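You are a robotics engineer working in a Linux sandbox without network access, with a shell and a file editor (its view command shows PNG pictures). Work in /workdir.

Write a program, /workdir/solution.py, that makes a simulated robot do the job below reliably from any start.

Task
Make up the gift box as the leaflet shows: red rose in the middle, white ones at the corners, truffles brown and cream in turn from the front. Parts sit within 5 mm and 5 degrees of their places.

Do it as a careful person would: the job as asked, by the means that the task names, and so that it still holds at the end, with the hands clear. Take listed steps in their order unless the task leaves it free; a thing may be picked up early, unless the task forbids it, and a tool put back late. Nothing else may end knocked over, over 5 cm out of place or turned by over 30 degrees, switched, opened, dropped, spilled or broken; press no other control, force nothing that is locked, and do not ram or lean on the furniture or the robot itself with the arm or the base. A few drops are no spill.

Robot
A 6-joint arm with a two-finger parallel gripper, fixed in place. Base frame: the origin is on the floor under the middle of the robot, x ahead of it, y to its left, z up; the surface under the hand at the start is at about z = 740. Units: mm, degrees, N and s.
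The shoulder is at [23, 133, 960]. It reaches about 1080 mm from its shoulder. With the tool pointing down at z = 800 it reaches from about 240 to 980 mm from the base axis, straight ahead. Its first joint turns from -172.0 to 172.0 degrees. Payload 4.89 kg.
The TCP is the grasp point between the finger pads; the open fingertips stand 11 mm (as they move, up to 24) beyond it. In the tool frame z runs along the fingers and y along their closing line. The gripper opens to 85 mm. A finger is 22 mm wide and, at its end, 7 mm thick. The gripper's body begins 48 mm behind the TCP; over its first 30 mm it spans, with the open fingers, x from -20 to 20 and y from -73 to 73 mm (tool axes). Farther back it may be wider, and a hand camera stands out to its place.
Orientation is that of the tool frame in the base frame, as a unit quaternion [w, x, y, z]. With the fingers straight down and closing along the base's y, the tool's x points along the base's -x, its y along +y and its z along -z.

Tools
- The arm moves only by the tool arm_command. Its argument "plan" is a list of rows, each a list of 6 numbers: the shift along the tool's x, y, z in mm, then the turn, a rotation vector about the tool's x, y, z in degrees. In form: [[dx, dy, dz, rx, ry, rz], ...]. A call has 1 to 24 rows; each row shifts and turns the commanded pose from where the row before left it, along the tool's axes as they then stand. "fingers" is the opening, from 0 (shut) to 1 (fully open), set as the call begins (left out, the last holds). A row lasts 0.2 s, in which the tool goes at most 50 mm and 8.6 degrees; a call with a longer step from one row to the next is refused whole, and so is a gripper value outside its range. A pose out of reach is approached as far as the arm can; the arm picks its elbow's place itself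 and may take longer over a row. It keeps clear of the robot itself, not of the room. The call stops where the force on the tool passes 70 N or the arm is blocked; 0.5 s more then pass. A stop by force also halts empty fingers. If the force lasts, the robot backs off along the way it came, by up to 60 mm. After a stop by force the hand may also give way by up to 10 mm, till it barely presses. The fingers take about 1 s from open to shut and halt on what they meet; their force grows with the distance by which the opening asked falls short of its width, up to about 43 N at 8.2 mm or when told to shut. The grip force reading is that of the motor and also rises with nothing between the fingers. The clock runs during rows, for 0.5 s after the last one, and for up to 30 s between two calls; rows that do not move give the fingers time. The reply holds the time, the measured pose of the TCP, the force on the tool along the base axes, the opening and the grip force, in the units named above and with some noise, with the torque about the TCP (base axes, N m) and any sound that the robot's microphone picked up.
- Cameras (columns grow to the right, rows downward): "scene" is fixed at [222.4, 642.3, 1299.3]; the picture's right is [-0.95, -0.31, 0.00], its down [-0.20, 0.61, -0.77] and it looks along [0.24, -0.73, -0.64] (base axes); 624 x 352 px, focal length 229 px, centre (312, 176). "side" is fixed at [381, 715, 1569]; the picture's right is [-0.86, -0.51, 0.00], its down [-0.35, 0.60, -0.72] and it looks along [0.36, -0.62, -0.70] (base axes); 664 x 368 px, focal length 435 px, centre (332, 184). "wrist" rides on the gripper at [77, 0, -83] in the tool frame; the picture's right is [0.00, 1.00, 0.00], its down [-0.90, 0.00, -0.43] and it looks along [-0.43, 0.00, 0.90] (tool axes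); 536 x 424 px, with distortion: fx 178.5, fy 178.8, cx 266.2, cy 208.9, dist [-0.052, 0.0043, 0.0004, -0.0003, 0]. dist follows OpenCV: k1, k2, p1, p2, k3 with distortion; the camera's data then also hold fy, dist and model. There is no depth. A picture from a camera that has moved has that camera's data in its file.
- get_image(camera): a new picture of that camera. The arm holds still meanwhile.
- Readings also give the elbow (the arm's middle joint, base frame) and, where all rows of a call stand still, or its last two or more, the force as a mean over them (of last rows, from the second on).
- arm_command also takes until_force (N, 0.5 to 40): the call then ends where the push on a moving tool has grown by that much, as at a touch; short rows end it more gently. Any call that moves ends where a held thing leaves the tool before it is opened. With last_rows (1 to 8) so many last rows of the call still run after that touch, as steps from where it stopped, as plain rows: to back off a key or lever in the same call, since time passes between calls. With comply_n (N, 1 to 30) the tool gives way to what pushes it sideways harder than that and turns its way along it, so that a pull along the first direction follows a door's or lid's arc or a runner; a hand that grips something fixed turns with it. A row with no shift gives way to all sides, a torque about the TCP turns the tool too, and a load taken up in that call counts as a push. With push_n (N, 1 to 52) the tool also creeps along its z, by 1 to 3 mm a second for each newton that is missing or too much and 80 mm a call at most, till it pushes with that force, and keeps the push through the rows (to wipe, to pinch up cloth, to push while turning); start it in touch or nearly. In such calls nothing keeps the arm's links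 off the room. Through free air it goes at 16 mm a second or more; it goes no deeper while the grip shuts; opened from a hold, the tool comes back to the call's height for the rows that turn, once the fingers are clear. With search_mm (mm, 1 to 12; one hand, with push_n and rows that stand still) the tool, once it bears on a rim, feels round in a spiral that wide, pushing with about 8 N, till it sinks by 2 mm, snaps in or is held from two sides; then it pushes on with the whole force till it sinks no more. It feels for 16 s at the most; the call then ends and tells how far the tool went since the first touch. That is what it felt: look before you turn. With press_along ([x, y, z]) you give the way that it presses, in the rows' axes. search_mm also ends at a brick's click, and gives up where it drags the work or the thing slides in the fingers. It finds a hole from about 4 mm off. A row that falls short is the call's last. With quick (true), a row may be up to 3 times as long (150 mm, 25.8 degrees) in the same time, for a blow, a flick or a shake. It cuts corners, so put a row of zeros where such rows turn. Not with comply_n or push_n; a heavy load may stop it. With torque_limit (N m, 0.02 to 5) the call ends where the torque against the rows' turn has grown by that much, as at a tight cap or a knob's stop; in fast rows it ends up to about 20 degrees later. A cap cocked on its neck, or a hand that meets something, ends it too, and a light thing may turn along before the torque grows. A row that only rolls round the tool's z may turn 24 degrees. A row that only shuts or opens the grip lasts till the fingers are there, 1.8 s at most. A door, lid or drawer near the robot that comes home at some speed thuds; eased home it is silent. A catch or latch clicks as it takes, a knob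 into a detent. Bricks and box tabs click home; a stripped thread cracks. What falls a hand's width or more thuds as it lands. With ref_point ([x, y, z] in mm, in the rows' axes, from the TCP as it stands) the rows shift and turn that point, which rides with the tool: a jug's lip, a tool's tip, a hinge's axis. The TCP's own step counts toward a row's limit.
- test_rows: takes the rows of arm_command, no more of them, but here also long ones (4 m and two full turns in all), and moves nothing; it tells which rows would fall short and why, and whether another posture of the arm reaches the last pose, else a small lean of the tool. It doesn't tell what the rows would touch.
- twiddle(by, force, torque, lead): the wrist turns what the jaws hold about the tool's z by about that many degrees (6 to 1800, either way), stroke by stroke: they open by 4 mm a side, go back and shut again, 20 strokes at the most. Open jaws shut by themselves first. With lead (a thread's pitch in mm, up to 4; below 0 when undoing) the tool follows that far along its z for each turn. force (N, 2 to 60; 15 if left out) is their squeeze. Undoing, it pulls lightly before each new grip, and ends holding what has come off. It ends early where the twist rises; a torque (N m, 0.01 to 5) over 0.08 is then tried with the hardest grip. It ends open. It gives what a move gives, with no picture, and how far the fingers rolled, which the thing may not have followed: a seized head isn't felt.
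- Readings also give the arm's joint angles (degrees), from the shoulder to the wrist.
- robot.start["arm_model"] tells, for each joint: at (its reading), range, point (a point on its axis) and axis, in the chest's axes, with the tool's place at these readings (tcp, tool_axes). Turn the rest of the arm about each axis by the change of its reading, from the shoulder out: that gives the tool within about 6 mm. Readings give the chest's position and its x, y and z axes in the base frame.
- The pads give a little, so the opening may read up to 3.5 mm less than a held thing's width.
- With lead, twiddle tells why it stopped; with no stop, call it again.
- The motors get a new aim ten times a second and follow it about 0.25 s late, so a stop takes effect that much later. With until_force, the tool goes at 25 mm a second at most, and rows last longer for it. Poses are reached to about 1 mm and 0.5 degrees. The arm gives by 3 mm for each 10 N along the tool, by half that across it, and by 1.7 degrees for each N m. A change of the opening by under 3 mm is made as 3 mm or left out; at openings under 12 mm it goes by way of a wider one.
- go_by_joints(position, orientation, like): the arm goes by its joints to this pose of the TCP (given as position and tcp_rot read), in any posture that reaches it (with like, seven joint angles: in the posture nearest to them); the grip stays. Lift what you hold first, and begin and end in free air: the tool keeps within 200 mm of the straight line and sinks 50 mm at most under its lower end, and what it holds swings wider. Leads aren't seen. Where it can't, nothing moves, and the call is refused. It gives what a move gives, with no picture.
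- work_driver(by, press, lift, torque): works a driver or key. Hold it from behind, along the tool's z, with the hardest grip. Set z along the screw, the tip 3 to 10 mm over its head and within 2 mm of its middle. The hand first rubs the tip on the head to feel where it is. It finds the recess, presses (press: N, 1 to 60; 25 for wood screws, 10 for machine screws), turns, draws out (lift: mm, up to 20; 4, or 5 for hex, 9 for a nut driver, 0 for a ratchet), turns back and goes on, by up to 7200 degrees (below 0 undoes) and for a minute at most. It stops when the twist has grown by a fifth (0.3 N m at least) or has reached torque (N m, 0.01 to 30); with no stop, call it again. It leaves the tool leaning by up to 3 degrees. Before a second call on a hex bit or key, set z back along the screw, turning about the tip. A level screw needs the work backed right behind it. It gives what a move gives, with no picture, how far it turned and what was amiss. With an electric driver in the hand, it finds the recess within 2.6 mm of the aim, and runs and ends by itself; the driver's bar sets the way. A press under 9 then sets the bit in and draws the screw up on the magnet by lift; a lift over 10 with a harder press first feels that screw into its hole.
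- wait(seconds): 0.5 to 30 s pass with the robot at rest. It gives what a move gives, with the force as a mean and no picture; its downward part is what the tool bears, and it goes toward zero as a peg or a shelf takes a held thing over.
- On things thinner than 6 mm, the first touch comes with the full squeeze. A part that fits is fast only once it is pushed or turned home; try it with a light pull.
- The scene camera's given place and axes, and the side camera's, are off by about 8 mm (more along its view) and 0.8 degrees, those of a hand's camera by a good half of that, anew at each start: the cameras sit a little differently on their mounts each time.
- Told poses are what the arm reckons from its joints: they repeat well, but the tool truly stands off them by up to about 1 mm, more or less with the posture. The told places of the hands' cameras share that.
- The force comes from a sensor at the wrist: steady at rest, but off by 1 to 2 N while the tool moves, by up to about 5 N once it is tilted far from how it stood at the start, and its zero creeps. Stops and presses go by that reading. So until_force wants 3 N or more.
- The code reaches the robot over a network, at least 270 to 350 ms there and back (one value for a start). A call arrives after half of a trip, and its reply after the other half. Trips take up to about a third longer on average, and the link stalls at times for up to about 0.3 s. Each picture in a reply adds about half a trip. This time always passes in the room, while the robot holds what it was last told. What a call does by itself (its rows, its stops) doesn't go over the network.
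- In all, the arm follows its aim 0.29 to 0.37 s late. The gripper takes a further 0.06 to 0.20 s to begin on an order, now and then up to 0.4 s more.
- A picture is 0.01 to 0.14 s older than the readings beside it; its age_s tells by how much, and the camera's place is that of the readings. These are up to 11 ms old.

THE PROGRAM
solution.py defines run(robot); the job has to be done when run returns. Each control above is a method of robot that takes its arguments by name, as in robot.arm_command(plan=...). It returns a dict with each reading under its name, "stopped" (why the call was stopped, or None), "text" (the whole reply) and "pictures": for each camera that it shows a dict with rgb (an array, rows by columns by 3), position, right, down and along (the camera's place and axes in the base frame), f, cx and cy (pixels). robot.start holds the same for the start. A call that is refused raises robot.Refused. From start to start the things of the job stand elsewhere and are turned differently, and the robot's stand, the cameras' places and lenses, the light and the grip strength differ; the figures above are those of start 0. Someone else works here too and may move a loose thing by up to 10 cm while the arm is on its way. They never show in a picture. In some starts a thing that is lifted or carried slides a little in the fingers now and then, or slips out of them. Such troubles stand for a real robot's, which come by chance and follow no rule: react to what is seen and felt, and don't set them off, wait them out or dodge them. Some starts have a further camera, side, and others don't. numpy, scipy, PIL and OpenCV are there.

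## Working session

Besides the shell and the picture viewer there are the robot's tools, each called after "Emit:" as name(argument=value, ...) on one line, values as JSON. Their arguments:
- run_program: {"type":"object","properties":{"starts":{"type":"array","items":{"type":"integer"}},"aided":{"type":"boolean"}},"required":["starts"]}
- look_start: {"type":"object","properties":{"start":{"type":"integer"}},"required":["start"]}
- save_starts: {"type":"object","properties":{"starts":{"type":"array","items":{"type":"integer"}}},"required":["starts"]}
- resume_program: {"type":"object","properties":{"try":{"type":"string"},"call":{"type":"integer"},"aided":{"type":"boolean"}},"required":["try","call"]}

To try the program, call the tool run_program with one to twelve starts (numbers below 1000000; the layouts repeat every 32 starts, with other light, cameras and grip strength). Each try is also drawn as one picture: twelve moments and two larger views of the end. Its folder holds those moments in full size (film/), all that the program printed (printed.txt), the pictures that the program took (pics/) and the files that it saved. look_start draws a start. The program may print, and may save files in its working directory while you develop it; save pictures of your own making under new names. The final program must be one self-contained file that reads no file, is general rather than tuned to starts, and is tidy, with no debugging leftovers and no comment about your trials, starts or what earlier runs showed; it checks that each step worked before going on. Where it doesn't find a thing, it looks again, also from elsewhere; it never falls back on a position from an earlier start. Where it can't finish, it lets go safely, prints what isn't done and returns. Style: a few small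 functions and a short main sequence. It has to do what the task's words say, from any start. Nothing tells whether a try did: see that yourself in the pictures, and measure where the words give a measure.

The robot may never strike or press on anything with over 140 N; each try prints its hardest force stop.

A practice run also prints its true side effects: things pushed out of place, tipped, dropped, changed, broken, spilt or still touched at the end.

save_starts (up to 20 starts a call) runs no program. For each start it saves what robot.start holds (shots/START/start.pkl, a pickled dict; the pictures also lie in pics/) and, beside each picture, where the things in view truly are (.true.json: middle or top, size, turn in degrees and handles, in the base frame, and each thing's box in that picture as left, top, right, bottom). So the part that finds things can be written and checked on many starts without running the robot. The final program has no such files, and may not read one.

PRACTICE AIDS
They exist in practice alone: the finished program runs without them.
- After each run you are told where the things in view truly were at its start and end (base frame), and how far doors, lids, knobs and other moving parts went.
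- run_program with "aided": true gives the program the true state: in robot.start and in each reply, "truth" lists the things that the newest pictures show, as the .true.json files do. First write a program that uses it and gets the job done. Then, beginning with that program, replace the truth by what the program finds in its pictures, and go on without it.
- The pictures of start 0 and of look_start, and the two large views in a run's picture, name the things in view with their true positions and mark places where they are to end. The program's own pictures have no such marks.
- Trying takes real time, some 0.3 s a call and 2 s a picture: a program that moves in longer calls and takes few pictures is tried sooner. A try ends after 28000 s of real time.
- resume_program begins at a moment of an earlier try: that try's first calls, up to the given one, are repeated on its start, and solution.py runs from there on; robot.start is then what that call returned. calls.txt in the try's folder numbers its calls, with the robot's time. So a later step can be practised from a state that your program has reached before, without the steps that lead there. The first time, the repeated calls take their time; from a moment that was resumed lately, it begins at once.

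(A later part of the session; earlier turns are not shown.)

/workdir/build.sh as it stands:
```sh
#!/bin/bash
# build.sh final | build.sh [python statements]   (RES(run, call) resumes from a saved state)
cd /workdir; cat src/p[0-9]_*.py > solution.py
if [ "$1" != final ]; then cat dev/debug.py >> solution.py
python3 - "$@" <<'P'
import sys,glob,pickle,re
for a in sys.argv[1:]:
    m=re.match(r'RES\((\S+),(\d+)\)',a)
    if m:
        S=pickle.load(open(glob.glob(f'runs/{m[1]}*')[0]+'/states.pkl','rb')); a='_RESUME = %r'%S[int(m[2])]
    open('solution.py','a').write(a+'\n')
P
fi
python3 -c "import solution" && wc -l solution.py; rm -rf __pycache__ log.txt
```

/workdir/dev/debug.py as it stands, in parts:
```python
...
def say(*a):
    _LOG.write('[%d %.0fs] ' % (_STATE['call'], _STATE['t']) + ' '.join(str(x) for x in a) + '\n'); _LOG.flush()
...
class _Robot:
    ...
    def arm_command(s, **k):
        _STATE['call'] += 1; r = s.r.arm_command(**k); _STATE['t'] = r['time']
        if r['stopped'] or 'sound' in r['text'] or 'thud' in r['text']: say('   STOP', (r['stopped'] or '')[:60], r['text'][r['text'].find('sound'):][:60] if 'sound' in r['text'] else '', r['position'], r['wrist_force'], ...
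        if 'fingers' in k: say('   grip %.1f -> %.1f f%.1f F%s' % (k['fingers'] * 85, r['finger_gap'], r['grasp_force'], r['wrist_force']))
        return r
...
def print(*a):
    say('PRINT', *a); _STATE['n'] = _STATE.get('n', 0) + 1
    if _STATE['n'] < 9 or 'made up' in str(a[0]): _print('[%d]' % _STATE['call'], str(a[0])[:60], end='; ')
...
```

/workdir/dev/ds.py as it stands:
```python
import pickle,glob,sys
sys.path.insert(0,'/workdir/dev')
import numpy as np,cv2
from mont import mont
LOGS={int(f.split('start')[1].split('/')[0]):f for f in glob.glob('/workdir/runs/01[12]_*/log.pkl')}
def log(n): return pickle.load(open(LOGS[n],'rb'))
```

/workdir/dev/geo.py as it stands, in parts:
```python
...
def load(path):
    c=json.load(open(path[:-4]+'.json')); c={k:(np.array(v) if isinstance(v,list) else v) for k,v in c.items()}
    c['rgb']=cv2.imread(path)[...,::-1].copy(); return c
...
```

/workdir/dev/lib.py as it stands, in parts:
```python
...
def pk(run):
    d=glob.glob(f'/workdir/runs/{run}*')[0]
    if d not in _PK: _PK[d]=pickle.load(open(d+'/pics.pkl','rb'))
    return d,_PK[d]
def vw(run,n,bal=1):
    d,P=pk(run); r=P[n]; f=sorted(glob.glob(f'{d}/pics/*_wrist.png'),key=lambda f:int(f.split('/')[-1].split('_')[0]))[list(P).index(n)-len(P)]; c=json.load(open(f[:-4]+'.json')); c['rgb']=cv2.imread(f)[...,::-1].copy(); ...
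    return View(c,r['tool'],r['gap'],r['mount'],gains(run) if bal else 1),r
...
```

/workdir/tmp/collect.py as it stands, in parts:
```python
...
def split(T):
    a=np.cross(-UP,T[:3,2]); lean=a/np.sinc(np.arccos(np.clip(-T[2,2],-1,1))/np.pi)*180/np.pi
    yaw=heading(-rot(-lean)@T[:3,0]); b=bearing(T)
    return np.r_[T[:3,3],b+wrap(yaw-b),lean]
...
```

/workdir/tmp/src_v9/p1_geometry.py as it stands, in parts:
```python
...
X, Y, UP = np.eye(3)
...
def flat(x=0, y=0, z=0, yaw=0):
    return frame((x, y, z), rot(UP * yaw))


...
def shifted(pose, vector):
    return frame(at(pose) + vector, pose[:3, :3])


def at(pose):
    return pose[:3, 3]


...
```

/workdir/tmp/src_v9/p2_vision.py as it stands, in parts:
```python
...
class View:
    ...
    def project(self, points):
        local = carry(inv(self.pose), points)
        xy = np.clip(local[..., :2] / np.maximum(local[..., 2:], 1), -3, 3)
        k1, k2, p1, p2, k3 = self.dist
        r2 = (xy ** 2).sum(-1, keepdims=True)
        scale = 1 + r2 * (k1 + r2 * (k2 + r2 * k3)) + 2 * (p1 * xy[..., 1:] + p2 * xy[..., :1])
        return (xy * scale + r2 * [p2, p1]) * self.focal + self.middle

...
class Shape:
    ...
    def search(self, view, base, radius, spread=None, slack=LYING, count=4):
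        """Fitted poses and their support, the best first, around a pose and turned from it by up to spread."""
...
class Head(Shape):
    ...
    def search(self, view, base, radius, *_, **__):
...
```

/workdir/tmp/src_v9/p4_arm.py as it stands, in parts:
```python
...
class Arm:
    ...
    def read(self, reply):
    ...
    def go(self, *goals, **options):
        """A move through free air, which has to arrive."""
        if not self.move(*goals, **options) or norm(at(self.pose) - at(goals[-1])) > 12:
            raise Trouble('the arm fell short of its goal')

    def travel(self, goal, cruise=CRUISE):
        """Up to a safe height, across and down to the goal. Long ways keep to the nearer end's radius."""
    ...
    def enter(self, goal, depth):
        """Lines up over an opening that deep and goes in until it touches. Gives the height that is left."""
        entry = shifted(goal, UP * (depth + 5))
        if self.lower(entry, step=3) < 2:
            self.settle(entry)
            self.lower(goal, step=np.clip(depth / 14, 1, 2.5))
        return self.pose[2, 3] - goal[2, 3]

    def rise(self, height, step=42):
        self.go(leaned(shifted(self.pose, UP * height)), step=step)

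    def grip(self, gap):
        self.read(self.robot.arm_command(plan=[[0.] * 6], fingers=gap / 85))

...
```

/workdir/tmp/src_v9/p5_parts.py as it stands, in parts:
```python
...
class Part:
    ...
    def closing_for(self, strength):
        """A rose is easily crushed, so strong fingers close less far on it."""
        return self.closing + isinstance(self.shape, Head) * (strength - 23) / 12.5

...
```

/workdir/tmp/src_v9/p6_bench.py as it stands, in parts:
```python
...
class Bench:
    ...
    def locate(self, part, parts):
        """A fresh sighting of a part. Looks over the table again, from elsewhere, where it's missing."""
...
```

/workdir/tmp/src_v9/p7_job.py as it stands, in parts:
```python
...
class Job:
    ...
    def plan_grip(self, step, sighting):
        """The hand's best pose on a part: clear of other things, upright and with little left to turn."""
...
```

```bash
cd /workdir && ls runs/070_start313; grep -l "broken" runs/*/* 2>/dev/null | head; ls shots | head -3; python3 - <<'E'
import json,glob
f=sorted(glob.glob('/workdir/shots/*/pics/*scene.true.json'))[0]
J=json.load(open(f)); L=J if isinstance(J,list) else J.get('things',J)
for t in L:
    if 'rose' in str(t.get('name')): print({k:v for k,v in t.items() if k not in('box',)})
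E
```

```text
calls.txt
film
film.png
log.txt
pics
pics.pkl
printed.txt
solution.py
states.pkl
0
1
10
{'name': 'short rose', 'centre': [760.0, 441.0, 795.0], 'size': [50.0, 38.0, 98.0], 'yaw': -70.0, 'tilt': 2, 'foot_top_z': [745.0, 845.0]}
{'name': 'short rose', 'centre': [831.0, 469.0, 795.0], 'size': [52.0, 37.0, 98.0], 'yaw': -30.0, 'tilt': 2, 'foot_top_z': [745.0, 845.0]}
{'name': 'short rose', 'centre': [740.0, 274.0, 795.0], 'size': [50.0, 38.0, 98.0], 'yaw': 10.0, 'tilt': 3, 'foot_top_z': [745.0, 845.0]}
{'name': 'short rose', 'centre': [810.0, 300.0, 795.0], 'size': [52.0, 37.0, 98.0], 'yaw': 50.0, 'tilt': 2, 'foot_top_z': [745.0, 845.0]}
{'name': 'short rose', 'centre': [884.0, 324.0, 795.0], 'size': [47.0, 37.0, 97.0], 'yaw': 90.0, 'tilt': 3, 'foot_top_z': [745.0, 844.0]}
{'name': 'short rose', 'centre': [686.0, 414.0, 795.0], 'size': [52.0, 37.0, 98.0], 'yaw': 130.0, 'tilt': 2, 'foot_top_z': [745.0, 845.0]}
{'name': 'short rose', 'centre': [855.0, 395.0, 795.0], 'size': [50.0, 38.0, 98.0], 'yaw': 170.0, 'tilt': 3, 'foot_top_z': [745.0, 845.0]}
{'name': 'short rose', 'centre': [714.0, 343.0, 795.0], 'size': [52.0, 37.0, 98.0], 'yaw': -150.0, 'tilt': 2, 'foot_top_z': [745.0, 845.0]}
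{'name': 'short rose', 'centre': [785.0, 369.0, 795.0], 'size': [50.0, 38.0, 98.0], 'yaw': -110.0, 'tilt': 2, 'foot_top_z': [745.0, 845.0]}
```

```bash
cd /workdir && cat > tmp/t5.py <<'E'
import glob,re,numpy as np
R=[]
for f in sorted(glob.glob('runs/0[4-7]*/log.txt')):
    L=open(f).read().split('\n'); part=None
    for i,l in enumerate(L):
        m=re.search(r'INSTALL (.*)',l)
        if m: part=m[1]
        if part and 'rose' in part and re.search(r'enter \(.*\) 28 ->',l):
            for j in range(i+1,i+4):
                g=re.search(r'grip ([\d.]+) -> ([\d.]+) f([\d.]+)',L[j]) if j<len(L) else None
                if g: R.append((f[5:17],part,float(g[1]),float(g[2]),float(g[3]),l.split(']')[0],L[j+1][:100] if 'left' in L[j+1] else '')); break
print(len(R))
for c in ('red','white','pink'):
    A=np.array([r[2:5] for r in R if c in r[1] and r[2]<40 and r[0]>='049'])
    print(c,len(A),np.percentile(A[:,2],[0,1,10,50,90,99,100]).round(1),np.percentile(A[:,1],[0,1,10,50,90,99,100]).round(1))
for r in R:
    if r[2]<40 and (r[4]<5 or r[4]>13.5 or r[6]): print(r)
E
python3 tmp/t5.py; python3 - <<'E'
exec(open('/workdir/dev/lib.py').read())
run='070_start313'; d,P=pk(run); ims=[]
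for k in (386,398,597,600,609):
    k=min(P,key=lambda n:abs(n-k)); v,r=vw(run,k); im=cv2.resize(v.rgb[...,::-1].clip(0,255).astype(np.uint8),None,fx=3,fy=3,interpolation=cv2.INTER_CUBIC)
    p=np.array([773,351,835.]) if k<606 else at(v.tool)
    ims.append(cv2.getRectSubPix(im,(300,340),tuple(v.project(p)*3))); print(k)
cv2.imwrite('/workdir/tmp/v.png',np.hstack(ims))
E
```

```text
701
red 62 [ 0.1  3.8  7.7  9.4 12.5 13.8 14.6] [30.1 31.7 33.5 34.  34.5 34.6 34.6]
white 246 [ 6.   7.2  7.7  9.3 12.9 14.5 15.2] [32.8 33.3 33.9 34.4 34.8 35.  35.2]
pink 240 [ 0.1  5.6  6.6  8.1 10.4 14.1 15.6] [30.5 32.1 32.4 32.8 33.2 33.5 34.3]
('043_start156', 'white rose', 30.2, 33.5, 14.2, '[399 880s', '')
('043_start169', 'red rose', 29.8, 34.0, 13.9, '[500 1276s', '')
('043_start169', 'white rose', 30.2, 34.3, 13.7, '[560 1386s', '')
('043_start169', 'white rose', 30.2, 33.5, 14.6, '[599 1462s', '')
('043_start169', 'white rose', 30.2, 33.5, 14.6, '[626 1512s', '')
('046_start199', 'white rose', 30.2, 33.5, 15.6, '[323 709s', '')
('046_start199', 'white rose', 30.2, 33.5, 15.8, '[408 881s', '')
('046_start202', 'red rose', 29.8, 33.6, 14.7, '[283 639s', '')
('046_start202', 'white rose', 30.2, 33.6, 13.7, '[374 805s', '')
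('049_start208', 'white rose', 30.2, 33.9, 14.1, '[358 796s', '')
('049_start208', 'white rose', 30.2, 33.9, 14.5, '[383 843s', '')
('049_start208', 'white rose', 30.2, 33.6, 14.4, '[411 895s', '')
('049_start212', 'red rose', 29.8, 33.5, 14.6, '[298 701s', '')
('049_start212', 'white rose', 30.2, 33.5, 14.2, '[362 827s', '')
('049_start212', 'pink rose', 29.2, 33.5, 15.1, '[548 1201s', '')
('049_start215', 'white rose', 30.2, 33.8, 14.4, '[499 1230s', '')
('049_start223', 'white rose', 30.2, 34.0, 15.2, '[306 673s', '')
('049_start223', 'white rose', 30.2, 34.0, 14.2, '[334 724s', '')
('049_start223', 'white rose', 30.2, 34.0, 14.6, '[387 823s', '')
('049_start223', 'pink rose', 29.2, 33.3, 15.6, '[489 1014s', '')
('050_start229', 'white rose', 30.2, 34.4, 14.2, '[350 754s', '')
('050_start229', 'white rose', 30.2, 33.7, 14.1, '[378 806s', '')
('050_start229', 'white rose', 30.2, 34.4, 14.0, '[426 899s', '')
('050_start245', 'red rose', 29.8, 30.1, 0.1, '[380 842s', '')
('050_start245', 'pink rose', 29.2, 32.8, 14.5, '[585 1242s', '')
('050_start264', 'white rose', 30.2, 34.4, 13.6, '[322 710s', '')
('050_start265', 'white rose', 30.2, 33.7, 14.5, '[458 1032s', '')
('054_start301', 'white rose', 30.7, 34.5, 8.2, '[384 844s', '[386 847s]    STOP stopped in row 3: the held thing left the tool; the commande  [714.1, 327.8, 877.')
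('070_start313', 'white rose', 31.4, 34.4, 13.0, '[393 862s', '[395 866s]    STOP stopped in row 3: the held thing left the tool; the commande  [852.6, 360.4, 881.')
('070_start313', 'pink rose', 29.9, 30.5, 0.1, '[605 1269s', '')
386
398
597
600
610
```

View /workdir/tmp/v.png

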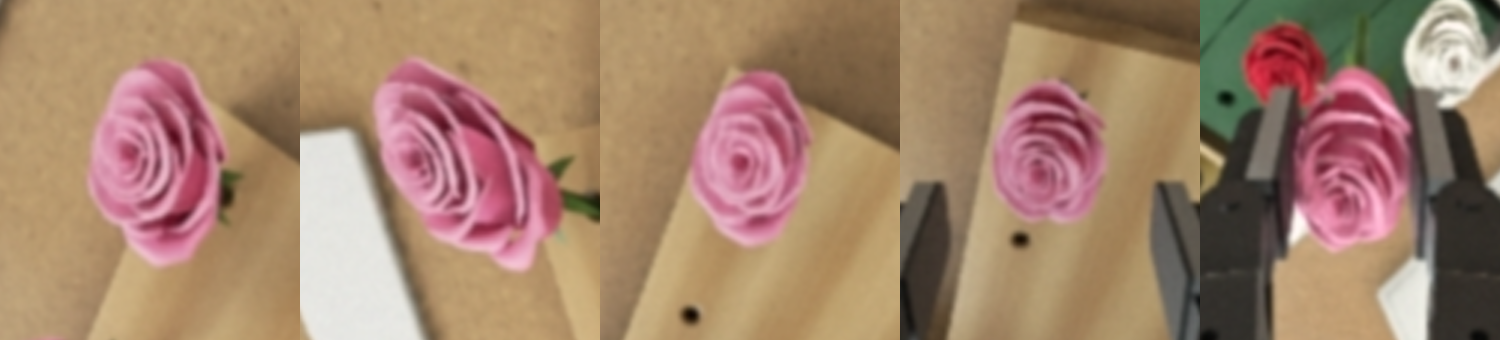

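```bash
cd /workdir && cat > tmp/t6.py <<'E'
import glob,re,numpy as np,collections
D=[];F=collections.defaultdict(list)
for f in sorted(glob.glob('runs/0[5-7]*/log.txt')):
    last=85;part=''
    for l in open(f):
        m=re.search(r'INSTALL (.*)',l)
        if m: part=m[1]
        g=re.search(r'grip ([\d.]+) -> ([\d.]+) f([\d.]+)',l)
        if g:
            a,b,c=map(float,g.groups())
            if c<.5 and a>12: D.append((b-a,a<last))
            if c>3 and 'rose' in part and a>25: F[f[5:17]].append((part[0],a,b,c))
            last=a
D=np.array(D)
for k in (0,1): print('closing' if k else 'opening',(D[:,1]==k).sum(),np.percentile(D[D[:,1]==k,0],[0,1,10,50,90,99,100]).round(2))
res=[]
for k,v in F.items():
    A=np.array([x[1:] for x in v]); s=np.median(A[:,2]/(A[:,1]-A[:,0]))
    res+=[(k,x[0],x[1],x[2],x[3],round(x[3]-s*(x[2]-x[1]),1)) for x in v]
print(np.percentile([r[-1] for r in res],[0,1,10,50,90,99,100]))
for r in sorted(res,key=lambda r:-r[-1])[:10]: print(r)
E
python3 tmp/t6.py; grep -n "grip 29.8 -> 30.1" -B8 -A4 runs/050_start245/log.txt | cut -c1-170; grep -c . runs/070_start313/calls.txt; sed -n '604,609p' runs/070_start313/calls.txt | cut -c1-200
```

```text
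opening 2231 [-2.6 -0.5 -0.4  0.1  0.6  0.9  1. ]
closing 198 [-0.6 -0.5 -0.4  0.   0.4  0.5  0.6]
[-2.8   -2.335 -1.1    0.     1.3    2.7    3.3  ]
('053_start289', 'w', 31.0, 33.9, 11.6, np.float64(3.3))
('053_start291', 'w', 30.9, 34.0, 10.5, np.float64(3.1))
('070_start313', 'w', 31.4, 34.4, 13.0, np.float64(3.1))
('058_start312', 'w', 31.0, 34.3, 11.7, np.float64(2.9))
('050_start265', 'w', 30.2, 33.7, 14.5, np.float64(2.7))
('054_start299', 'w', 31.9, 34.4, 8.6, np.float64(2.7))
('070_start314', 'w', 31.0, 34.0, 11.2, np.float64(2.6))
('070_start316', 'r', 31.5, 34.0, 9.8, np.float64(2.6))
('070_start318', 'w', 30.7, 33.9, 12.7, np.float64(2.6))
('053_start289', 'w', 31.0, 33.9, 10.8, np.float64(2.5))
293-[370 817s]   see_built v card [4. 4. 0. 0. 0. 4.] -> True (94.8 79.3 46.0 y89.6)
294-[370 817s] INSTALL red rose
295-[372 822s]     search red [[(855.0 -229.6 745.0 y15.6) 1.00]]
296-[372 822s]   plan_grip red rose red(855.0 -229.6 745.0 y15.6)1.00 -> [(855.0 -229.6 832.3 y17.6) (855.0 -229.6 745.0 y-164.4)] 
297-[373 824s]    grip 52.0 -> 52.0 f0.0 F[-1.0, -0.2, -0.1]
298-[376 832s]     fit red by (0.0 0.0 0.0 y0.0) 1.00
299-[380 842s]   enter (855.0 -229.6 832.3 y17.6) 28 -> 0.80 
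300-[381 844s]    STOP stopped in row 1: the held thing left the tool; the commande  [854.8, -230.9, 832.8] [-0.8, -0.1, -0.1] [0.02, -0.11, 0.02] 30.1
301:[381 844s]    grip 29.8 -> 30.1 f0.1 F[-0.8, -0.1, -0.1]
302-[382 847s]    grip 25.1 -> 28.1 f9.9 F[-0.9, 0.2, -0.1]
303-[383 849s] PUT red rose
304-[387 852s]   see_stem -> None [-1.  -4.  87.3]
305-[389 856s]     fit white by (-0.3 -0.7 0.0 y-0.1) 1.00
677
604 1264.7 s arm_command
605 1269.1 s arm_command
606 1271.6 s arm_command
607 1273.0 s arm_command
608 1274.6 s arm_command
609 1277.5 s arm_command
```

```bash
cd /workdir && cat > tmp/x5.py <<'E'
def _exp(s, step):
    arm, bench, part = s.arm, s.bench, step.part
    _STATE['k'] = k = _STATE.get('k', -1) + 1
    sg = bench.locate(part, s.parts); goal, pose = s.plan_grip(step, sg)
    arm.grip(52); arm.travel(shifted(goal, UP * 45)); arm.enter(goal, 28)
    out = []
    for d in np.arange(1.5, -6, -.5):
        c = part.closing_for(arm.strength) + d
        if k % 2: arm.grip(c + 3.2)
        arm.grip(c); out.append('%.1f:%.1f/%.1f' % (d, arm.gap, arm.squeeze))
        f = arm.squeeze
        arm.grip(52)
        if f < 1 and d < 0: break
    say('EXP', part.name, 'staged' if k % 2 else 'direct', arm.strength, *out)
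    bench.loose.remove(sg); arm.rise(60)
    return True
Job.install = _exp
E
grep "INSTALL red" runs/070_start313/log.txt runs/070_start324/log.txt; ./build.sh "RES(070_start313,$(grep 'INSTALL red' runs/070_start313/log.txt | sed 's/\[\([0-9]*\).*/\1/'))" "$(cat tmp/x5.py)"
```

```text
runs/070_start313/log.txt:[304 688s] INSTALL red rose
runs/070_start324/log.txt:[321 714s] INSTALL red rose
1568 solution.py
```

Emit:
resume_program(try="070_start313", call=304)

```text
start 313: the program ran to its end; ended at 1307 s after 327 calls; force stops 0; side effects: gift rose0 broken; gift rose1 broken; gift rose2 broken; gift rose3 broken; gift rose4 broken; gift rose5 broken; picture: runs/071_start313/film.png
truly, at the start (base frame, mm): wooden gift box middle [818.0, -7.0, 770.0], turned -100.0 degrees; plywood divider middle [641.0, -40.0, 771.0], turned 1.0 degrees; plastic liner middle [681.0, -266.0, 758.0], turned -86.0 degrees; foam bar middle [895.0, -284.0, 762.0], turned 29.0 degrees; foam bar middle [773.0, -524.0, 762.0], turned 12.0 degrees; foam bar middle [921.0, -411.0, 762.0], turned 7.0 degrees; short rose middle [852.0, 360.0, 795.0], turned -83.0 degrees; short rose middle [927.0, 372.0, 795.0], turned -43.0 degrees; short rose middle [796.0, 202.0, 795.0], turned -3.0 degrees; short rose middle [869.0, 212.0, 795.0], turned 37.0 degrees; short rose middle [947.0, 219.0, 795.0], turned 77.0 degrees; short rose middle [774.0, 350.0, 795.0], turned 117.0 degrees; short rose middle [934.0, 295.0, 795.0], turned 157.0 degrees; short rose middle [785.0, 275.0, 795.0], turned -163.0 degrees; short rose middle [861.0, 284.0, 795.0], turned -123.0 degrees; truffle insert middle [715.0, -428.0, 765.0], turned -86.0 degrees
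truly, at the end (base frame, mm): wooden gift box middle [818.0, -6.0, 770.0], turned -100.0 degrees; plywood divider middle [809.0, -62.0, 773.0], turned 80.0 degrees; plastic liner middle [825.0, 32.0, 766.0], turned -100.0 degrees; foam bar middle [825.0, 31.0, 774.0], turned -100.0 degrees; foam bar middle [769.0, 42.0, 774.0], turned 80.0 degrees; foam bar middle [880.0, 22.0, 774.0], turned 80.0 degrees; short rose middle [851.0, 358.0, 795.0], turned -86.0 degrees; short rose middle [923.0, 368.0, 794.0], turned -41.0 degrees; short rose middle [796.0, 204.0, 795.0], turned -8.0 degrees; short rose middle [868.0, 212.0, 795.0], turned 37.0 degrees; short rose middle [949.0, 218.0, 794.0], turned 74.0 degrees; short rose middle [773.0, 349.0, 795.0], turned 120.0 degrees; short rose middle [933.0, 293.0, 795.0], turned 151.0 degrees; short rose middle [788.0, 275.0, 795.0], turned -161.0 degrees; short rose middle [862.0, 284.0, 795.0], turned -122.0 degrees; truffle insert middle [802.0, -100.0, 773.0], turned -100.0 degrees
[327] The gift box is made up.;
```

```bash
cd /workdir && grep -E "EXP|Error" $(ls -d runs/[0-9]* | tail -1)/log.txt | cut -c1-260
```

```text
[22 733s] EXP red rose direct 38.1 1.5:36.4/0.1 1.0:32.8/0.8 0.5:32.5/1.8 0.0:31.9/2.5 -0.5:31.6/2.6 -1.0:30.8/0.5
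[74 829s] EXP white rose staged 38.1 1.5:35.3/6.9 1.0:32.8/0.3 0.5:32.5/1.0 0.0:31.9/2.1 -0.5:31.9/1.5 -1.0:31.6/4.0 -1.5:31.6/3.4 -2.0:30.8/3.3 -2.5:30.0/2.1 -3.0:29.7/5.1 -3.5:29.7/4.7 -4.0:34.4/1.8 -4.5:28.0/1.9 -5.0:27.7/4.1 -5.5:30.8/0.9
[111 905s] EXP white rose direct 38.1 1.5:34.7/7.9 1.0:34.4/8.0 0.5:34.4/9.4 0.0:33.9/10.1 -0.5:33.6/9.4 -1.0:33.6/10.4 -1.5:32.8/12.6 -2.0:32.8/12.8 -2.5:32.5/14.2 -3.0:31.9/15.2 -3.5:31.6/19.2 -4.0:30.8/15.5 -4.5:30.8/17.1 -5.0:30.5/18.4 -5.5:30.5/18.8
[166 1005s] EXP white rose staged 38.1 1.5:35.3/6.1 1.0:34.7/10.3 0.5:33.6/3.4 0.0:33.6/1.4 -0.5:31.6/1.3 -1.0:31.1/2.0 -1.5:31.1/2.2 -2.0:30.5/4.7 -2.5:30.8/4.0 -3.0:31.1/1.1 -3.5:28.8/1.9 -4.0:28.0/4.8 -4.5:28.0/5.6 -5.0:27.2/2.7 -5.5:27.2/3.0
[206 1076s] EXP white rose direct 38.1 1.5:35.6/0.0 1.0:33.3/0.4 0.5:32.8/1.0 0.0:32.5/2.4 -0.5:32.5/2.3 -1.0:31.6/4.3 -1.5:31.9/4.0 -2.0:31.9/1.4 -2.5:29.7/2.1 -3.0:29.7/1.8 -3.5:29.1/2.6 -4.0:28.8/5.7 -4.5:28.8/4.3 -5.0:28.3/5.9 -5.5:28.3/6.8
[234 1126s] EXP pink rose staged 38.1 1.5:31.9/0.1 1.0:31.1/1.1 0.5:30.8/2.0 0.0:30.8/0.9 -0.5:30.0/1.4 -1.0:29.7/0.7
[251 1160s] EXP pink rose direct 38.1 1.5:33.3/4.4 1.0:32.8/7.3 0.5:31.6/0.2 0.0:30.0/0.0 -0.5:30.0/0.0
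[286 1224s] EXP pink rose staged 38.1 1.5:31.9/0.0 1.0:31.1/0.0 0.5:30.5/0.6 0.0:30.5/0.5 -0.5:30.5/1.5 -1.0:30.0/1.8 -1.5:29.7/4.1 -2.0:29.1/5.9 -2.5:28.0/0.2
[325 1304s] EXP pink rose direct 38.1 1.5:34.7/12.5 1.0:34.4/9.9 0.5:33.6/10.5 0.0:33.3/12.4 -0.5:33.3/13.8 -1.0:32.5/12.6 -1.5:32.5/17.1 -2.0:31.9/16.8 -2.5:31.1/15.2 -3.0:31.1/17.4 -3.5:30.8/20.2 -4.0:30.5/20.7 -4.5:30.0/20.4 -5.0:29.7/22.2 -5.5:29.1/22.0
```

```bash
cd /workdir && L=runs/071_start313/log.txt; grep -E "plan_grip|enter|STOP" -A2 $L | grep -v "^--\|fit\|search\|grip 52" | cut -c1-200 | head -70
```

```text
[2 692s]   plan_grip red rose red(946.6 218.8 745.0 y-113.6)1.00 -> [(946.6 218.8 832.3 y68.4 t3.0) (946.6 218.8 745.0 y-113.6)] 
[10 713s]   enter (946.6 218.8 832.3 y68.4 t3.0) 28 -> 1.06 
[11 715s]    grip 32.5 -> 36.4 f0.1 F[-0.3, -0.7, 0.4]
[21 731s]    STOP stopped in row 1: the held thing left the tool; the commande  [946.0, 216.8, 837.3] [-0.1, -0.4, 0.3] [0.07, -0.02, 0.0] 30.8
[21 731s]    grip 30.0 -> 30.8 f0.5 F[-0.1, -0.4, 0.3]
[25 737s]   plan_grip white rose white(797.8 206.7 745.0 y-17.9)1.00 -> [(797.8 206.7 832.3 y169.1) (797.8 206.7 745.0 y-17.9)] 
[29 750s]   enter (797.8 206.7 832.3 y169.1) 28 -> -1.13 
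[30 751s]    grip 36.1 -> 36.7 f0.1 F[0.2, -0.6, 0.6]
[31 754s]    STOP stopped in row 1: the held thing left the tool; the commande  [796.7, 205.5, 834.8] [-0.1, -0.4, 1.1] [0.1, -0.02, 0.01] 35.3
[31 754s]    grip 32.9 -> 35.3 f6.9 F[-0.1, -0.4, 1.1]
[34 759s]    STOP stopped in row 1: the held thing left the tool; the commande  [796.7, 205.2, 834.5] [0.5, -0.4, 0.7] [0.07, 0.07, 0.02] 32.8
[34 759s]    grip 32.4 -> 32.8 f0.3 F[0.5, -0.4, 0.7]
[40 769s]    STOP stopped in row 1: the held thing left the tool; the commande  [796.6, 205.2, 834.8] [0.3, -0.7, 1.0] [0.09, 0.04, 0.01] 31.9
[40 769s]    grip 31.4 -> 31.9 f2.1 F[0.3, -0.7, 1.0]
[52 790s]    STOP stopped in row 1: the held thing left the tool; the commande  [796.4, 205.6, 835.1] [0.2, -0.7, 1.0] [0.12, 0.03, 0.01] 30.8
[52 790s]    grip 29.4 -> 30.8 f3.3 F[0.2, -0.7, 1.0]
[64 811s]    STOP stopped in row 1: the held thing left the tool; the commande  [796.3, 205.7, 835.0] [-0.1, -0.6, 0.7] [0.1, -0.01, 0.01] 34.4
[64 811s]    grip 27.4 -> 34.4 f1.8 F[-0.1, -0.6, 0.7]
[67 817s]    STOP stopped in row 1: the held thing left the tool; the commande  [796.3, 205.7, 835.4] [0.0, -0.7, 1.0] [0.11, 0.0, 0.01] 28.0
[67 817s]    grip 26.9 -> 28.0 f1.9 F[0.0, -0.7, 1.0]
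[73 827s]    STOP stopped in row 1: the held thing left the tool; the commande  [796.2, 205.8, 835.8] [0.1, -0.6, 0.9] [0.09, 0.01, 0.01] 30.8
[73 827s]    grip 25.9 -> 30.8 f0.9 F[0.1, -0.6, 0.9]
[77 833s]   plan_grip white rose white(861.7 284.2 745.0 y44.2)1.00 -> [(861.7 284.2 832.3 y-128.8) (861.7 284.2 745.0 y44.2)] 
[81 845s]   enter (861.7 284.2 832.3 y-128.8) 28 -> 0.37 
[82 846s]    grip 32.9 -> 34.7 f7.9 F[0.1, -0.5, 1.6]
[114 908s]   plan_grip white rose white(853.3 361.2 745.0 y-97.1)1.00 -> [(853.3 361.2 832.3 y89.9) (853.3 361.2 745.0 y-97.1)] 
[121 926s]   enter (853.3 361.2 832.3 y89.9) 28 -> 0.57 
[122 928s]    grip 36.1 -> 36.7 f2.0 F[0.2, -0.5, 1.2]
[123 930s]    grip 32.9 -> 35.3 f6.1 F[0.2, -0.5, 3.0]
[128 939s]    STOP stopped in row 1: the held thing left the tool; the commande  [852.0, 359.1, 836.4] [0.0, -0.1, 0.7] [0.03, -0.01, 0.0] 35.6
[128 939s]    grip 35.1 -> 35.6 f0.1 F[0.0, -0.1, 0.7]
[129 941s]    grip 31.9 -> 33.6 f3.4 F[0.3, 0.0, 1.4]
[132 946s]    STOP stopped in row 1: the held thing left the tool; the commande  [851.8, 359.0, 836.0] [0.1, -0.7, 0.4] [0.12, 0.01, 0.01] 33.6
[132 946s]    grip 31.4 -> 33.6 f1.4 F[0.1, -0.7, 0.4]
[150 977s]    STOP stopped in row 1: the held thing left the tool; the commande  [851.9, 359.0, 835.9] [0.1, -0.4, 0.6] [0.07, 0.02, 0.01] 31.1
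[150 977s]    grip 28.4 -> 31.1 f1.1 F[0.1, -0.4, 0.6]
[162 998s]    STOP stopped in row 1: the held thing left the tool; the commande  [852.0, 358.7, 836.0] [0.0, -0.2, 0.9] [0.05, -0.03, 0.0] 27.2
[162 998s]    grip 26.4 -> 27.2 f2.7 F[0.0, -0.2, 0.9]
[169 1009s]   plan_grip white rose white(930.9 293.5 745.0 y-36.9)1.00 -> [(930.9 293.5 832.3 y150.0 t4.0) (930.9 293.5 745.0 y-36.9)] 
[176 1024s]   enter (930.9 293.5 832.3 y150.0 t4.0) 28 -> -0.63 
[177 1027s]    STOP stopped in row 1: the held thing left the tool; the commande  [929.8, 292.0, 836.1] [-0.2, -0.6, 0.8] [0.1, -0.03, 0.01] 35.6
[177 1027s]    grip 32.9 -> 35.6 f0.0 F[-0.2, -0.6, 0.8]
[191 1050s]    STOP stopped in row 1: the held thing left the tool; the commande  [929.7, 291.8, 836.3] [-0.1, -0.3, 1.0] [0.05, 0.0, 0.01] 31.9
[191 1050s]    grip 29.4 -> 31.9 f1.4 F[-0.1, -0.3, 1.0]
[193 1054s]    STOP stopped in row 1: the held thing left the tool; the commande  [929.7, 291.8, 836.6] [-0.2, -0.4, 0.9] [0.08, -0.04, 0.01] 29.7
[193 1054s]    grip 28.9 -> 29.7 f2.1 F[-0.2, -0.4, 0.9]
[209 1080s]   plan_grip pink rose pink(785.5 275.5 745.0 y15.1)1.00 -> [(785.5 275.5 832.3 y-167.9) (785.5 275.5 745.0 y15.1)] 
[216 1095s]   enter (785.5 275.5 832.3 y-167.9) 28 -> -0.44 
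[217 1096s]    grip 34.6 -> 34.7 f1.0 F[0.2, -0.5, 1.2]
[218 1099s]    STOP stopped in row 1: the held thing left the tool; the commande  [785.2, 273.2, 835.7] [-0.1, -0.4, 0.6] [0.07, -0.02, 0.01] 31.9
[218 1099s]    grip 31.4 -> 31.9 f0.1 F[-0.1, -0.4, 0.6]
[227 1114s]    STOP stopped in row 1: the held thing left the tool; the commande  [785.3, 273.2, 836.1] [0.1, -0.4, 0.9] [0.07, 0.01, 0.0] 30.8
[227 1114s]    grip 29.9 -> 30.8 f0.9 F[0.1, -0.4, 0.9]
[233 1124s]    STOP stopped in row 1: the held thing left the tool; the commande  [785.3, 273.3, 836.4] [-0.1, -0.3, 0.4] [0.06, -0.01, 0.01] 29.7
[233 1124s]    grip 28.9 -> 29.7 f0.7 F[-0.1, -0.3, 0.4]
[237 1129s]   plan_grip pink rose pink(771.6 351.4 745.0 y-65.3)1.00 -> [(771.6 351.4 832.3 y111.7) (771.6 351.4 745.0 y-65.3)] 
[241 1142s]   enter (771.6 351.4 832.3 y111.7) 28 -> -1.04 
[242 1144s]    grip 31.4 -> 33.3 f4.4 F[-0.1, -0.3, 1.4]
[246 1151s]    STOP stopped in row 1: the held thing left the tool; the commande  [770.5, 349.7, 835.3] [-0.2, -0.2, 0.3] [0.03, -0.03, 0.0] 31.6
[246 1151s]    grip 30.4 -> 31.6 f0.2 F[-0.2, -0.2, 0.3]
[254 1164s]   plan_grip pink rose pink(867.9 215.1 745.0 y35.2)1.00 -> [(867.9 215.1 832.3 y-147.8) (867.9 215.1 745.0 y35.2)] 
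[259 1178s]   enter (867.9 215.1 832.3 y-147.8) 28 -> -1.04 
[260 1180s]    grip 34.6 -> 34.7 f0.7 F[0.0, -0.3, 0.6]
[261 1182s]    STOP stopped in row 1: the held thing left the tool; the commande  [866.7, 213.6, 835.1] [-0.2, 0.0, 0.7] [0.02, -0.02, 0.01] 31.9
[261 1182s]    grip 31.4 -> 31.9 f0.0 F[-0.2, 0.0, 0.7]
[285 1222s]    STOP stopped in row 1: the held thing left the tool; the commande  [866.6, 213.8, 835.5] [-0.3, -0.4, 0.4] [0.08, -0.04, 0.01] 28.0
[285 1222s]    grip 27.4 -> 28.0 f0.2 F[-0.3, -0.4, 0.4]
[291 1231s]   plan_grip pink rose pink(923.5 373.4 745.0 y-36.7)1.00 -> [(923.5 373.4 832.3 y140.0 t9.0) (923.5 373.4 745.0 y-36.7)] 
[295 1243s]   enter (923.5 373.4 832.3 y140.0 t9.0) 28 -> -0.44 
[296 1245s]    grip 31.4 -> 34.7 f12.5 F[0.0, -1.0, 0.5]
```

```bash
cd /workdir && cat > tmp/x5.py <<'E'
def _exp(s, step):
    arm, bench, part = s.arm, s.bench, step.part
    _STATE['k'] = k = _STATE.get('k', -1) + 1
    sg = bench.locate(part, s.parts); goal, pose = s.plan_grip(step, sg)
    arm.grip(52); arm.travel(shifted(goal, UP * 45)); arm.enter(goal, 28)
    out = []; d = _DS[k]; soft = 0
    for i in range(12):
        c = part.closing_for(arm.strength) + d
        r = arm.read(arm.robot.arm_command(plan=[[0.] * 6], fingers=c / 85)); a = '%.1f/%.1f' % (arm.gap, arm.squeeze) + '!' * bool(r['stopped'])
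        arm.read(arm.robot.arm_command(plan=[[0.] * 6] * 3)); out.append(a + '>%.1f' % arm.squeeze)
        soft += arm.squeeze < 2.5
        arm.grip(52)
        if soft == 2: break
    say('EXP', part.name, at(sg.pose)[:2].round(), 'd', d, 'c %.1f' % c, *out)
    bench.loose.remove(sg); arm.rise(60)
    return True
Job.install = _exp
E
N=$(grep 'INSTALL red' runs/070_start316/log.txt | sed 's/\[\([0-9]*\).*/\1/'); echo $N; ./build.sh "RES(070_start316,$N)" "$(cat tmp/x5.py)" "_DS=(0,1.5,0,-1,0,1.5,0,-1,0)"
```

```text
317
1569 solution.py
```

Emit:
resume_program(try="070_start316", call=317)

```text
start 316: the program ran to its end; ended at 1389 s after 370 calls; force stops 0; side effects: gift rose2 broken; gift rose5 broken; gift rose7 broken; picture: runs/072_start316/film.png
truly, at the start (base frame, mm): wooden gift box middle [838.0, -34.0, 770.0], turned -93.0 degrees; plywood divider middle [658.0, -47.0, 771.0], turned -12.0 degrees; plastic liner middle [700.0, -327.0, 758.0], turned 180.0 degrees; foam bar middle [926.0, -243.0, 762.0], turned 13.0 degrees; foam bar middle [919.0, -338.0, 762.0], turned 3.0 degrees; foam bar middle [965.0, -425.0, 762.0], turned -4.0 degrees; short rose middle [850.0, 319.0, 795.0], turned -91.0 degrees; short rose middle [926.0, 320.0, 795.0], turned -51.0 degrees; short rose middle [772.0, 170.0, 795.0], turned -11.0 degrees; short rose middle [846.0, 170.0, 795.0], turned 29.0 degrees; short rose middle [924.0, 166.0, 795.0], turned 69.0 degrees; short rose middle [771.0, 321.0, 795.0], turned 109.0 degrees; short rose middle [922.0, 243.0, 795.0], turned 149.0 degrees; short rose middle [772.0, 244.0, 795.0], turned -171.0 degrees; short rose middle [848.0, 243.0, 795.0], turned -131.0 degrees; truffle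 insert middle [774.0, -573.0, 765.0], turned 79.0 degrees
truly, at the end (base frame, mm): wooden gift box middle [838.0, -34.0, 770.0], turned -93.0 degrees; plywood divider middle [836.0, -91.0, 773.0], turned -93.0 degrees; plastic liner middle [841.0, 4.0, 766.0], turned -93.0 degrees; foam bar middle [784.0, 7.0, 774.0], turned -93.0 degrees; foam bar middle [897.0, 1.0, 774.0], turned 87.0 degrees; foam bar middle [840.0, 4.0, 774.0], turned 87.0 degrees; short rose middle [850.0, 319.0, 795.0], turned -90.0 degrees; short rose middle [922.0, 321.0, 795.0], turned -51.0 degrees; short rose middle [770.0, 172.0, 795.0], turned -12.0 degrees; short rose middle [843.0, 168.0, 795.0], turned 30.0 degrees; short rose middle [925.0, 165.0, 795.0], turned 67.0 degrees; short rose middle [771.0, 319.0, 795.0], turned 114.0 degrees; short rose middle [921.0, 242.0, 795.0], turned 148.0 degrees; short rose middle [774.0, 244.0, 795.0], turned -169.0 degrees; short rose middle [849.0, 243.0, 795.0], turned -131.0 degrees; truffle insert middle [834.0, -129.0, 773.0], turned -93.0 degrees
[370] The gift box is made up.;
```

```bash
cd /workdir && grep -E "EXP|Error" $(ls -d runs/[0-9]* | tail -1)/log.txt | cut -c1-260
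```

```text
[46 820s] EXP red rose [925. 162.] d 0 c 31.5 34.0/10.1>10.0 34.4/6.9>6.7 34.4/7.8>8.1 34.4/8.2>8.0 34.0/9.4>9.4 34.0/10.1>10.0 34.4/6.9>7.1 34.4/7.4>7.8 34.4/7.9>8.6 34.4/8.6>8.4 34.0/9.0>8.9 34.0/9.5>10.3
[63 853s] EXP white rose [774. 171.] d 1.5 c 33.4 40.0/1.4!>1.2 34.4/2.5>2.7 33.7/0.7!>0.6
[106 927s] EXP white rose [849. 239.] d 0 c 31.9 34.8/8.9>8.6 34.8/8.5>8.8 34.8/8.6>8.1 34.8/8.5>8.6 34.8/8.7>9.0 34.8/8.9>8.5 34.8/9.2>9.1 34.4/8.1>7.9 34.4/8.4>8.2 34.4/8.0>8.5 34.4/8.4>8.7 34.4/8.5>8.5
[152 1010s] EXP white rose [851. 316.] d -1 c 30.9 34.0/10.1>10.4 34.0/11.3>10.8 34.0/9.5>9.6 34.0/11.4>11.0 34.0/10.0>9.7 34.0/11.4>11.4 34.0/9.6>9.7 34.0/11.5>11.3 34.0/10.1>9.8 34.0/11.2>11.7 34.0/10.0>9.6 34.0/11.2>11.3
[195 1084s] EXP white rose [919. 237.] d 0 c 31.9 34.8/7.9>8.3 34.4/8.1>7.8 33.7/3.8!>4.0 33.7/4.1>4.7 33.7/4.7>4.6 33.7/4.3>4.2 33.7/4.3>4.2 33.7/4.1>4.4 33.7/3.7>4.2 33.7/3.4>4.3 33.7/4.4>4.4 33.7/3.5>4.4
[230 1143s] EXP pink rose [772. 241.] d 1.5 c 31.9 33.7/3.7>3.9 33.7/4.1>3.5 33.7/3.8>4.0 33.7/3.6>3.8 33.7/3.9>4.2 33.3/4.7>3.4 33.3/4.5>3.9 32.6/0.2!>0.1 32.6/0.0>0.0
[276 1224s] EXP pink rose [768. 319.] d 0 c 30.4 32.9/6.1>6.3 32.6/8.1>8.3 32.9/5.8>6.1 32.9/7.5>7.4 32.9/5.3>5.3 32.6/8.4>8.8 32.9/6.0>6.1 32.6/6.0>5.9 32.9/4.9>5.2 32.9/4.4>4.7 33.7/0.0!>3.0 30.3/0.3!>0.1
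[322 1303s] EXP pink rose [845. 169.] d -1 c 29.4 32.9/9.5>9.0 32.9/9.0>8.9 32.9/8.4>8.5 32.9/8.8>8.5 32.9/8.8>8.7 32.9/8.5>8.7 32.9/8.9>8.5 32.9/8.8>8.3 32.9/9.0>8.7 32.9/8.5>9.0 32.9/8.4>8.2 32.9/8.9>8.5
[368 1386s] EXP pink rose [922. 319.] d 0 c 30.4 34.4/17.8>17.5 34.8/14.3>14.3 34.8/15.8>16.3 34.4/16.3>16.0 34.4/16.7>16.8 34.4/16.5>16.1 34.8/13.9>14.1 34.4/16.1>16.7 34.8/13.8>14.3 34.4/16.4>16.3 34.8/13.5>13.7 34.4/16.5>15.8
```

```bash
cd /workdir && cat > tmp/x5.py <<'E'
def _exp(s, step):
    arm, bench, part = s.arm, s.bench, step.part
    _STATE['k'] = k = _STATE.get('k', -1) + 1
    rng = np.random.default_rng(k); out = []; d = _DS[k]; F = []
    sg = bench.locate(part, s.parts); goal, pose = s.plan_grip(step, sg)
    arm.grip(52); arm.travel(shifted(goal, UP * 45)); arm.enter(goal, 28)
    for i in range(_N):
        c = part.closing_for(arm.strength) + d
        r = arm.read(arm.robot.arm_command(plan=[[0.] * 6], fingers=c / 85)); F.append(arm.squeeze)
        if r['stopped'] or arm.squeeze < 4:
            out.append('#%d %.1f/%.1f%s' % (i, arm.gap, arm.squeeze, '!' * bool(r['stopped'])))
        arm.grip(52)
        if len(out) == 2: break
        arm.go(goal @ flat(*rng.normal(0, [.8, .8, .7]), rng.normal(0, 2.5)))
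    say('EXP', part.name, at(sg.pose)[:2].round(), 'd', d, 'c %.1f' % c, len(F), np.percentile(F, [0, 20, 50, 80, 100]), *out)
    bench.loose.remove(sg); arm.rise(60)
    return True
Job.install = _exp
E
./build.sh "RES(070_start316,317)" "$(cat tmp/x5.py)" "_DS=(-1.2,)*9; _N=24"
```

```text
1570 solution.py
```

Emit:
resume_program(try="070_start316", call=317)

```text
start 316: the program ran to its end; ended at 1964 s after 730 calls; force stops 0; side effects: none; picture: runs/073_start316/film.png
truly, at the start (base frame, mm): wooden gift box middle [838.0, -34.0, 770.0], turned -93.0 degrees; plywood divider middle [658.0, -47.0, 771.0], turned -12.0 degrees; plastic liner middle [700.0, -327.0, 758.0], turned 180.0 degrees; foam bar middle [926.0, -243.0, 762.0], turned 13.0 degrees; foam bar middle [919.0, -338.0, 762.0], turned 3.0 degrees; foam bar middle [965.0, -425.0, 762.0], turned -4.0 degrees; short rose middle [850.0, 319.0, 795.0], turned -91.0 degrees; short rose middle [926.0, 320.0, 795.0], turned -51.0 degrees; short rose middle [772.0, 170.0, 795.0], turned -11.0 degrees; short rose middle [846.0, 170.0, 795.0], turned 29.0 degrees; short rose middle [924.0, 166.0, 795.0], turned 69.0 degrees; short rose middle [771.0, 321.0, 795.0], turned 109.0 degrees; short rose middle [922.0, 243.0, 795.0], turned 149.0 degrees; short rose middle [772.0, 244.0, 795.0], turned -171.0 degrees; short rose middle [848.0, 243.0, 795.0], turned -131.0 degrees; truffle insert middle [774.0, -573.0, 765.0], turned 79.0 degrees
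truly, at the end (base frame, mm): wooden gift box middle [838.0, -34.0, 770.0], turned -93.0 degrees; plywood divider middle [836.0, -91.0, 773.0], turned -93.0 degrees; foam bar middle [784.0, 7.0, 774.0], turned -93.0 degrees; foam bar middle [897.0, 1.0, 774.0], turned 87.0 degrees; foam bar middle [840.0, 4.0, 774.0], turned 87.0 degrees; short rose middle [850.0, 320.0, 795.0], turned -92.0 degrees; short rose middle [921.0, 321.0, 795.0], turned -51.0 degrees; short rose middle [769.0, 172.0, 795.0], turned -14.0 degrees; short rose middle [842.0, 167.0, 795.0], turned 38.0 degrees; short rose middle [924.0, 164.0, 795.0], turned 66.0 degrees; short rose middle [771.0, 318.0, 795.0], turned 121.0 degrees; short rose middle [921.0, 240.0, 795.0], turned 156.0 degrees; short rose middle [773.0, 243.0, 795.0], turned -163.0 degrees; short rose middle [848.0, 242.0, 795.0], turned -126.0 degrees; truffle insert middle [834.0, -129.0, 773.0], turned -93.0 degrees; chocolate truffle middle [846.0, -129.0, 788.0], turned -82.0 degrees
[730] The gift box is made up.;
```

```bash
cd /workdir && grep -E "EXP|Error" $(ls -d runs/[0-9]* | tail -1)/log.txt | cut -c1-260
```

```text
[82 881s] EXP red rose [925. 162.] d -1.2 c 30.3 24 [11.5 11.8 11.9 12.2 12.7]
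[161 1019s] EXP white rose [774. 171.] d -1.2 c 30.7 24 [11.2 11.6 11.9 12.  12.6]
[240 1149s] EXP white rose [851. 238.] d -1.2 c 30.7 24 [ 8.1  8.7  9.7 11.5 12. ]
[322 1288s] EXP white rose [853. 316.] d -1.2 c 30.7 24 [ 8.6 10.  11.4 11.7 11.8]
[404 1430s] EXP white rose [919. 238.] d -1.2 c 30.7 24 [10.9 11.5 11.6 12.1 12.5]
[486 1559s] EXP pink rose [772. 240.] d -1.2 c 29.2 24 [ 6.8  8.3  8.9 10.7 12. ]
[566 1687s] EXP pink rose [768. 316.] d -1.2 c 29.2 24 [ 6.7  7.8  8.3  9.6 12.6]
[648 1819s] EXP pink rose [841. 169.] d -1.2 c 29.2 24 [ 7.   8.4  9.3 10.9 12.6]
[728 1960s] EXP pink rose [921. 319.] d -1.2 c 29.2 24 [15.3 16.  16.4 16.8 19.4]
```

```bash
cd /workdir && ./build.sh "RES(070_start316,317)" "$(cat tmp/x5.py)" "_DS=(-2.7,-2.7,-3.5,-2.7,-4.2,-2.7,-3.5,-4.2,-2); _N=20"
```

```text
1570 solution.py
```

Emit:
resume_program(try="070_start316", call=317)

```text
start 316: the program ran to its end; ended at 1819 s after 617 calls; force stops 0; side effects: gift rose1 broken; gift rose6 broken; gift rose8 broken; picture: runs/074_start316/film.png
truly, at the start (base frame, mm): wooden gift box middle [838.0, -34.0, 770.0], turned -93.0 degrees; plywood divider middle [658.0, -47.0, 771.0], turned -12.0 degrees; plastic liner middle [700.0, -327.0, 758.0], turned 180.0 degrees; foam bar middle [926.0, -243.0, 762.0], turned 13.0 degrees; foam bar middle [919.0, -338.0, 762.0], turned 3.0 degrees; foam bar middle [965.0, -425.0, 762.0], turned -4.0 degrees; short rose middle [850.0, 319.0, 795.0], turned -91.0 degrees; short rose middle [926.0, 320.0, 795.0], turned -51.0 degrees; short rose middle [772.0, 170.0, 795.0], turned -11.0 degrees; short rose middle [846.0, 170.0, 795.0], turned 29.0 degrees; short rose middle [924.0, 166.0, 795.0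], turned 69.0 degrees; short rose middle [771.0, 321.0, 795.0], turned 109.0 degrees; short rose middle [922.0, 243.0, 795.0], turned 149.0 degrees; short rose middle [772.0, 244.0, 795.0], turned -171.0 degrees; short rose middle [848.0, 243.0, 795.0], turned -131.0 degrees; truffle insert middle [774.0, -573.0, 765.0], turned 79.0 degrees
truly, at the end (base frame, mm): wooden gift box middle [838.0, -34.0, 770.0], turned -93.0 degrees; plywood divider middle [836.0, -91.0, 773.0], turned -93.0 degrees; foam bar middle [784.0, 7.0, 774.0], turned -93.0 degrees; foam bar middle [897.0, 1.0, 774.0], turned 87.0 degrees; foam bar middle [840.0, 4.0, 774.0], turned 87.0 degrees; short rose middle [850.0, 318.0, 795.0], turned -87.0 degrees; short rose middle [922.0, 322.0, 795.0], turned -51.0 degrees; short rose middle [772.0, 171.0, 795.0], turned -14.0 degrees; short rose middle [843.0, 168.0, 795.0], turned 35.0 degrees; short rose middle [925.0, 165.0, 795.0], turned 67.0 degrees; short rose middle [771.0, 319.0, 795.0], turned 121.0 degrees; short rose middle [921.0, 241.0, 795.0], turned 146.0 degrees; short rose middle [774.0, 244.0, 795.0], turned -166.0 degrees; short rose middle [849.0, 242.0, 795.0], turned -130.0 degrees; truffle insert middle [834.0, -129.0, 773.0], turned -93.0 degrees; chocolate truffle middle [846.0, -129.0, 788.0], turned -82.0 degrees
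[617] The gift box is made up.;
```

```bash
cd /workdir && grep -E "EXP|Error" $(ls -d runs/[0-9]* | tail -1)/log.txt | cut -c1-260;  ./build.sh "RES(070_start324,321)" "$(cat tmp/x5.py)" "_DS=(-1.8,0,-1.8,-3.5,-1.8,0,-1.8,-3.5,-1.8); _N=24"
```

```text
[67 857s] EXP red rose [925. 162.] d -2.7 c 28.8 20 [11.4 11.6 11.9 12.2 14.6]
[137 978s] EXP white rose [774. 171.] d -2.7 c 29.2 20 [13.8 15.8 16.2 16.5 16.7]
[204 1096s] EXP white rose [850. 239.] d -3.5 c 28.4 20 [10.8 11.4 12.1 12.6 14.1]
[274 1219s] EXP white rose [853. 316.] d -2.7 c 29.2 20 [10.7 11.6 11.8 11.9 12.9]
[341 1339s] EXP white rose [919. 238.] d -4.2 c 27.7 20 [14.1 14.7 15.3 16.1 16.9]
[411 1459s] EXP pink rose [772. 241.] d -2.7 c 27.7 20 [11.4 11.7 12.  15.3 16. ]
[478 1578s] EXP pink rose [768. 317.] d -3.5 c 26.9 20 [11.1 11.7 12.1 13.1 16.9]
[547 1696s] EXP pink rose [843. 170.] d -4.2 c 26.2 20 [12.  13.  14.7 16.1 17.9]
[615 1816s] EXP pink rose [922. 320.] d -2 c 28.4 20 [17.1 19.7 20.  20.4 21. ]
1570 solution.py
```

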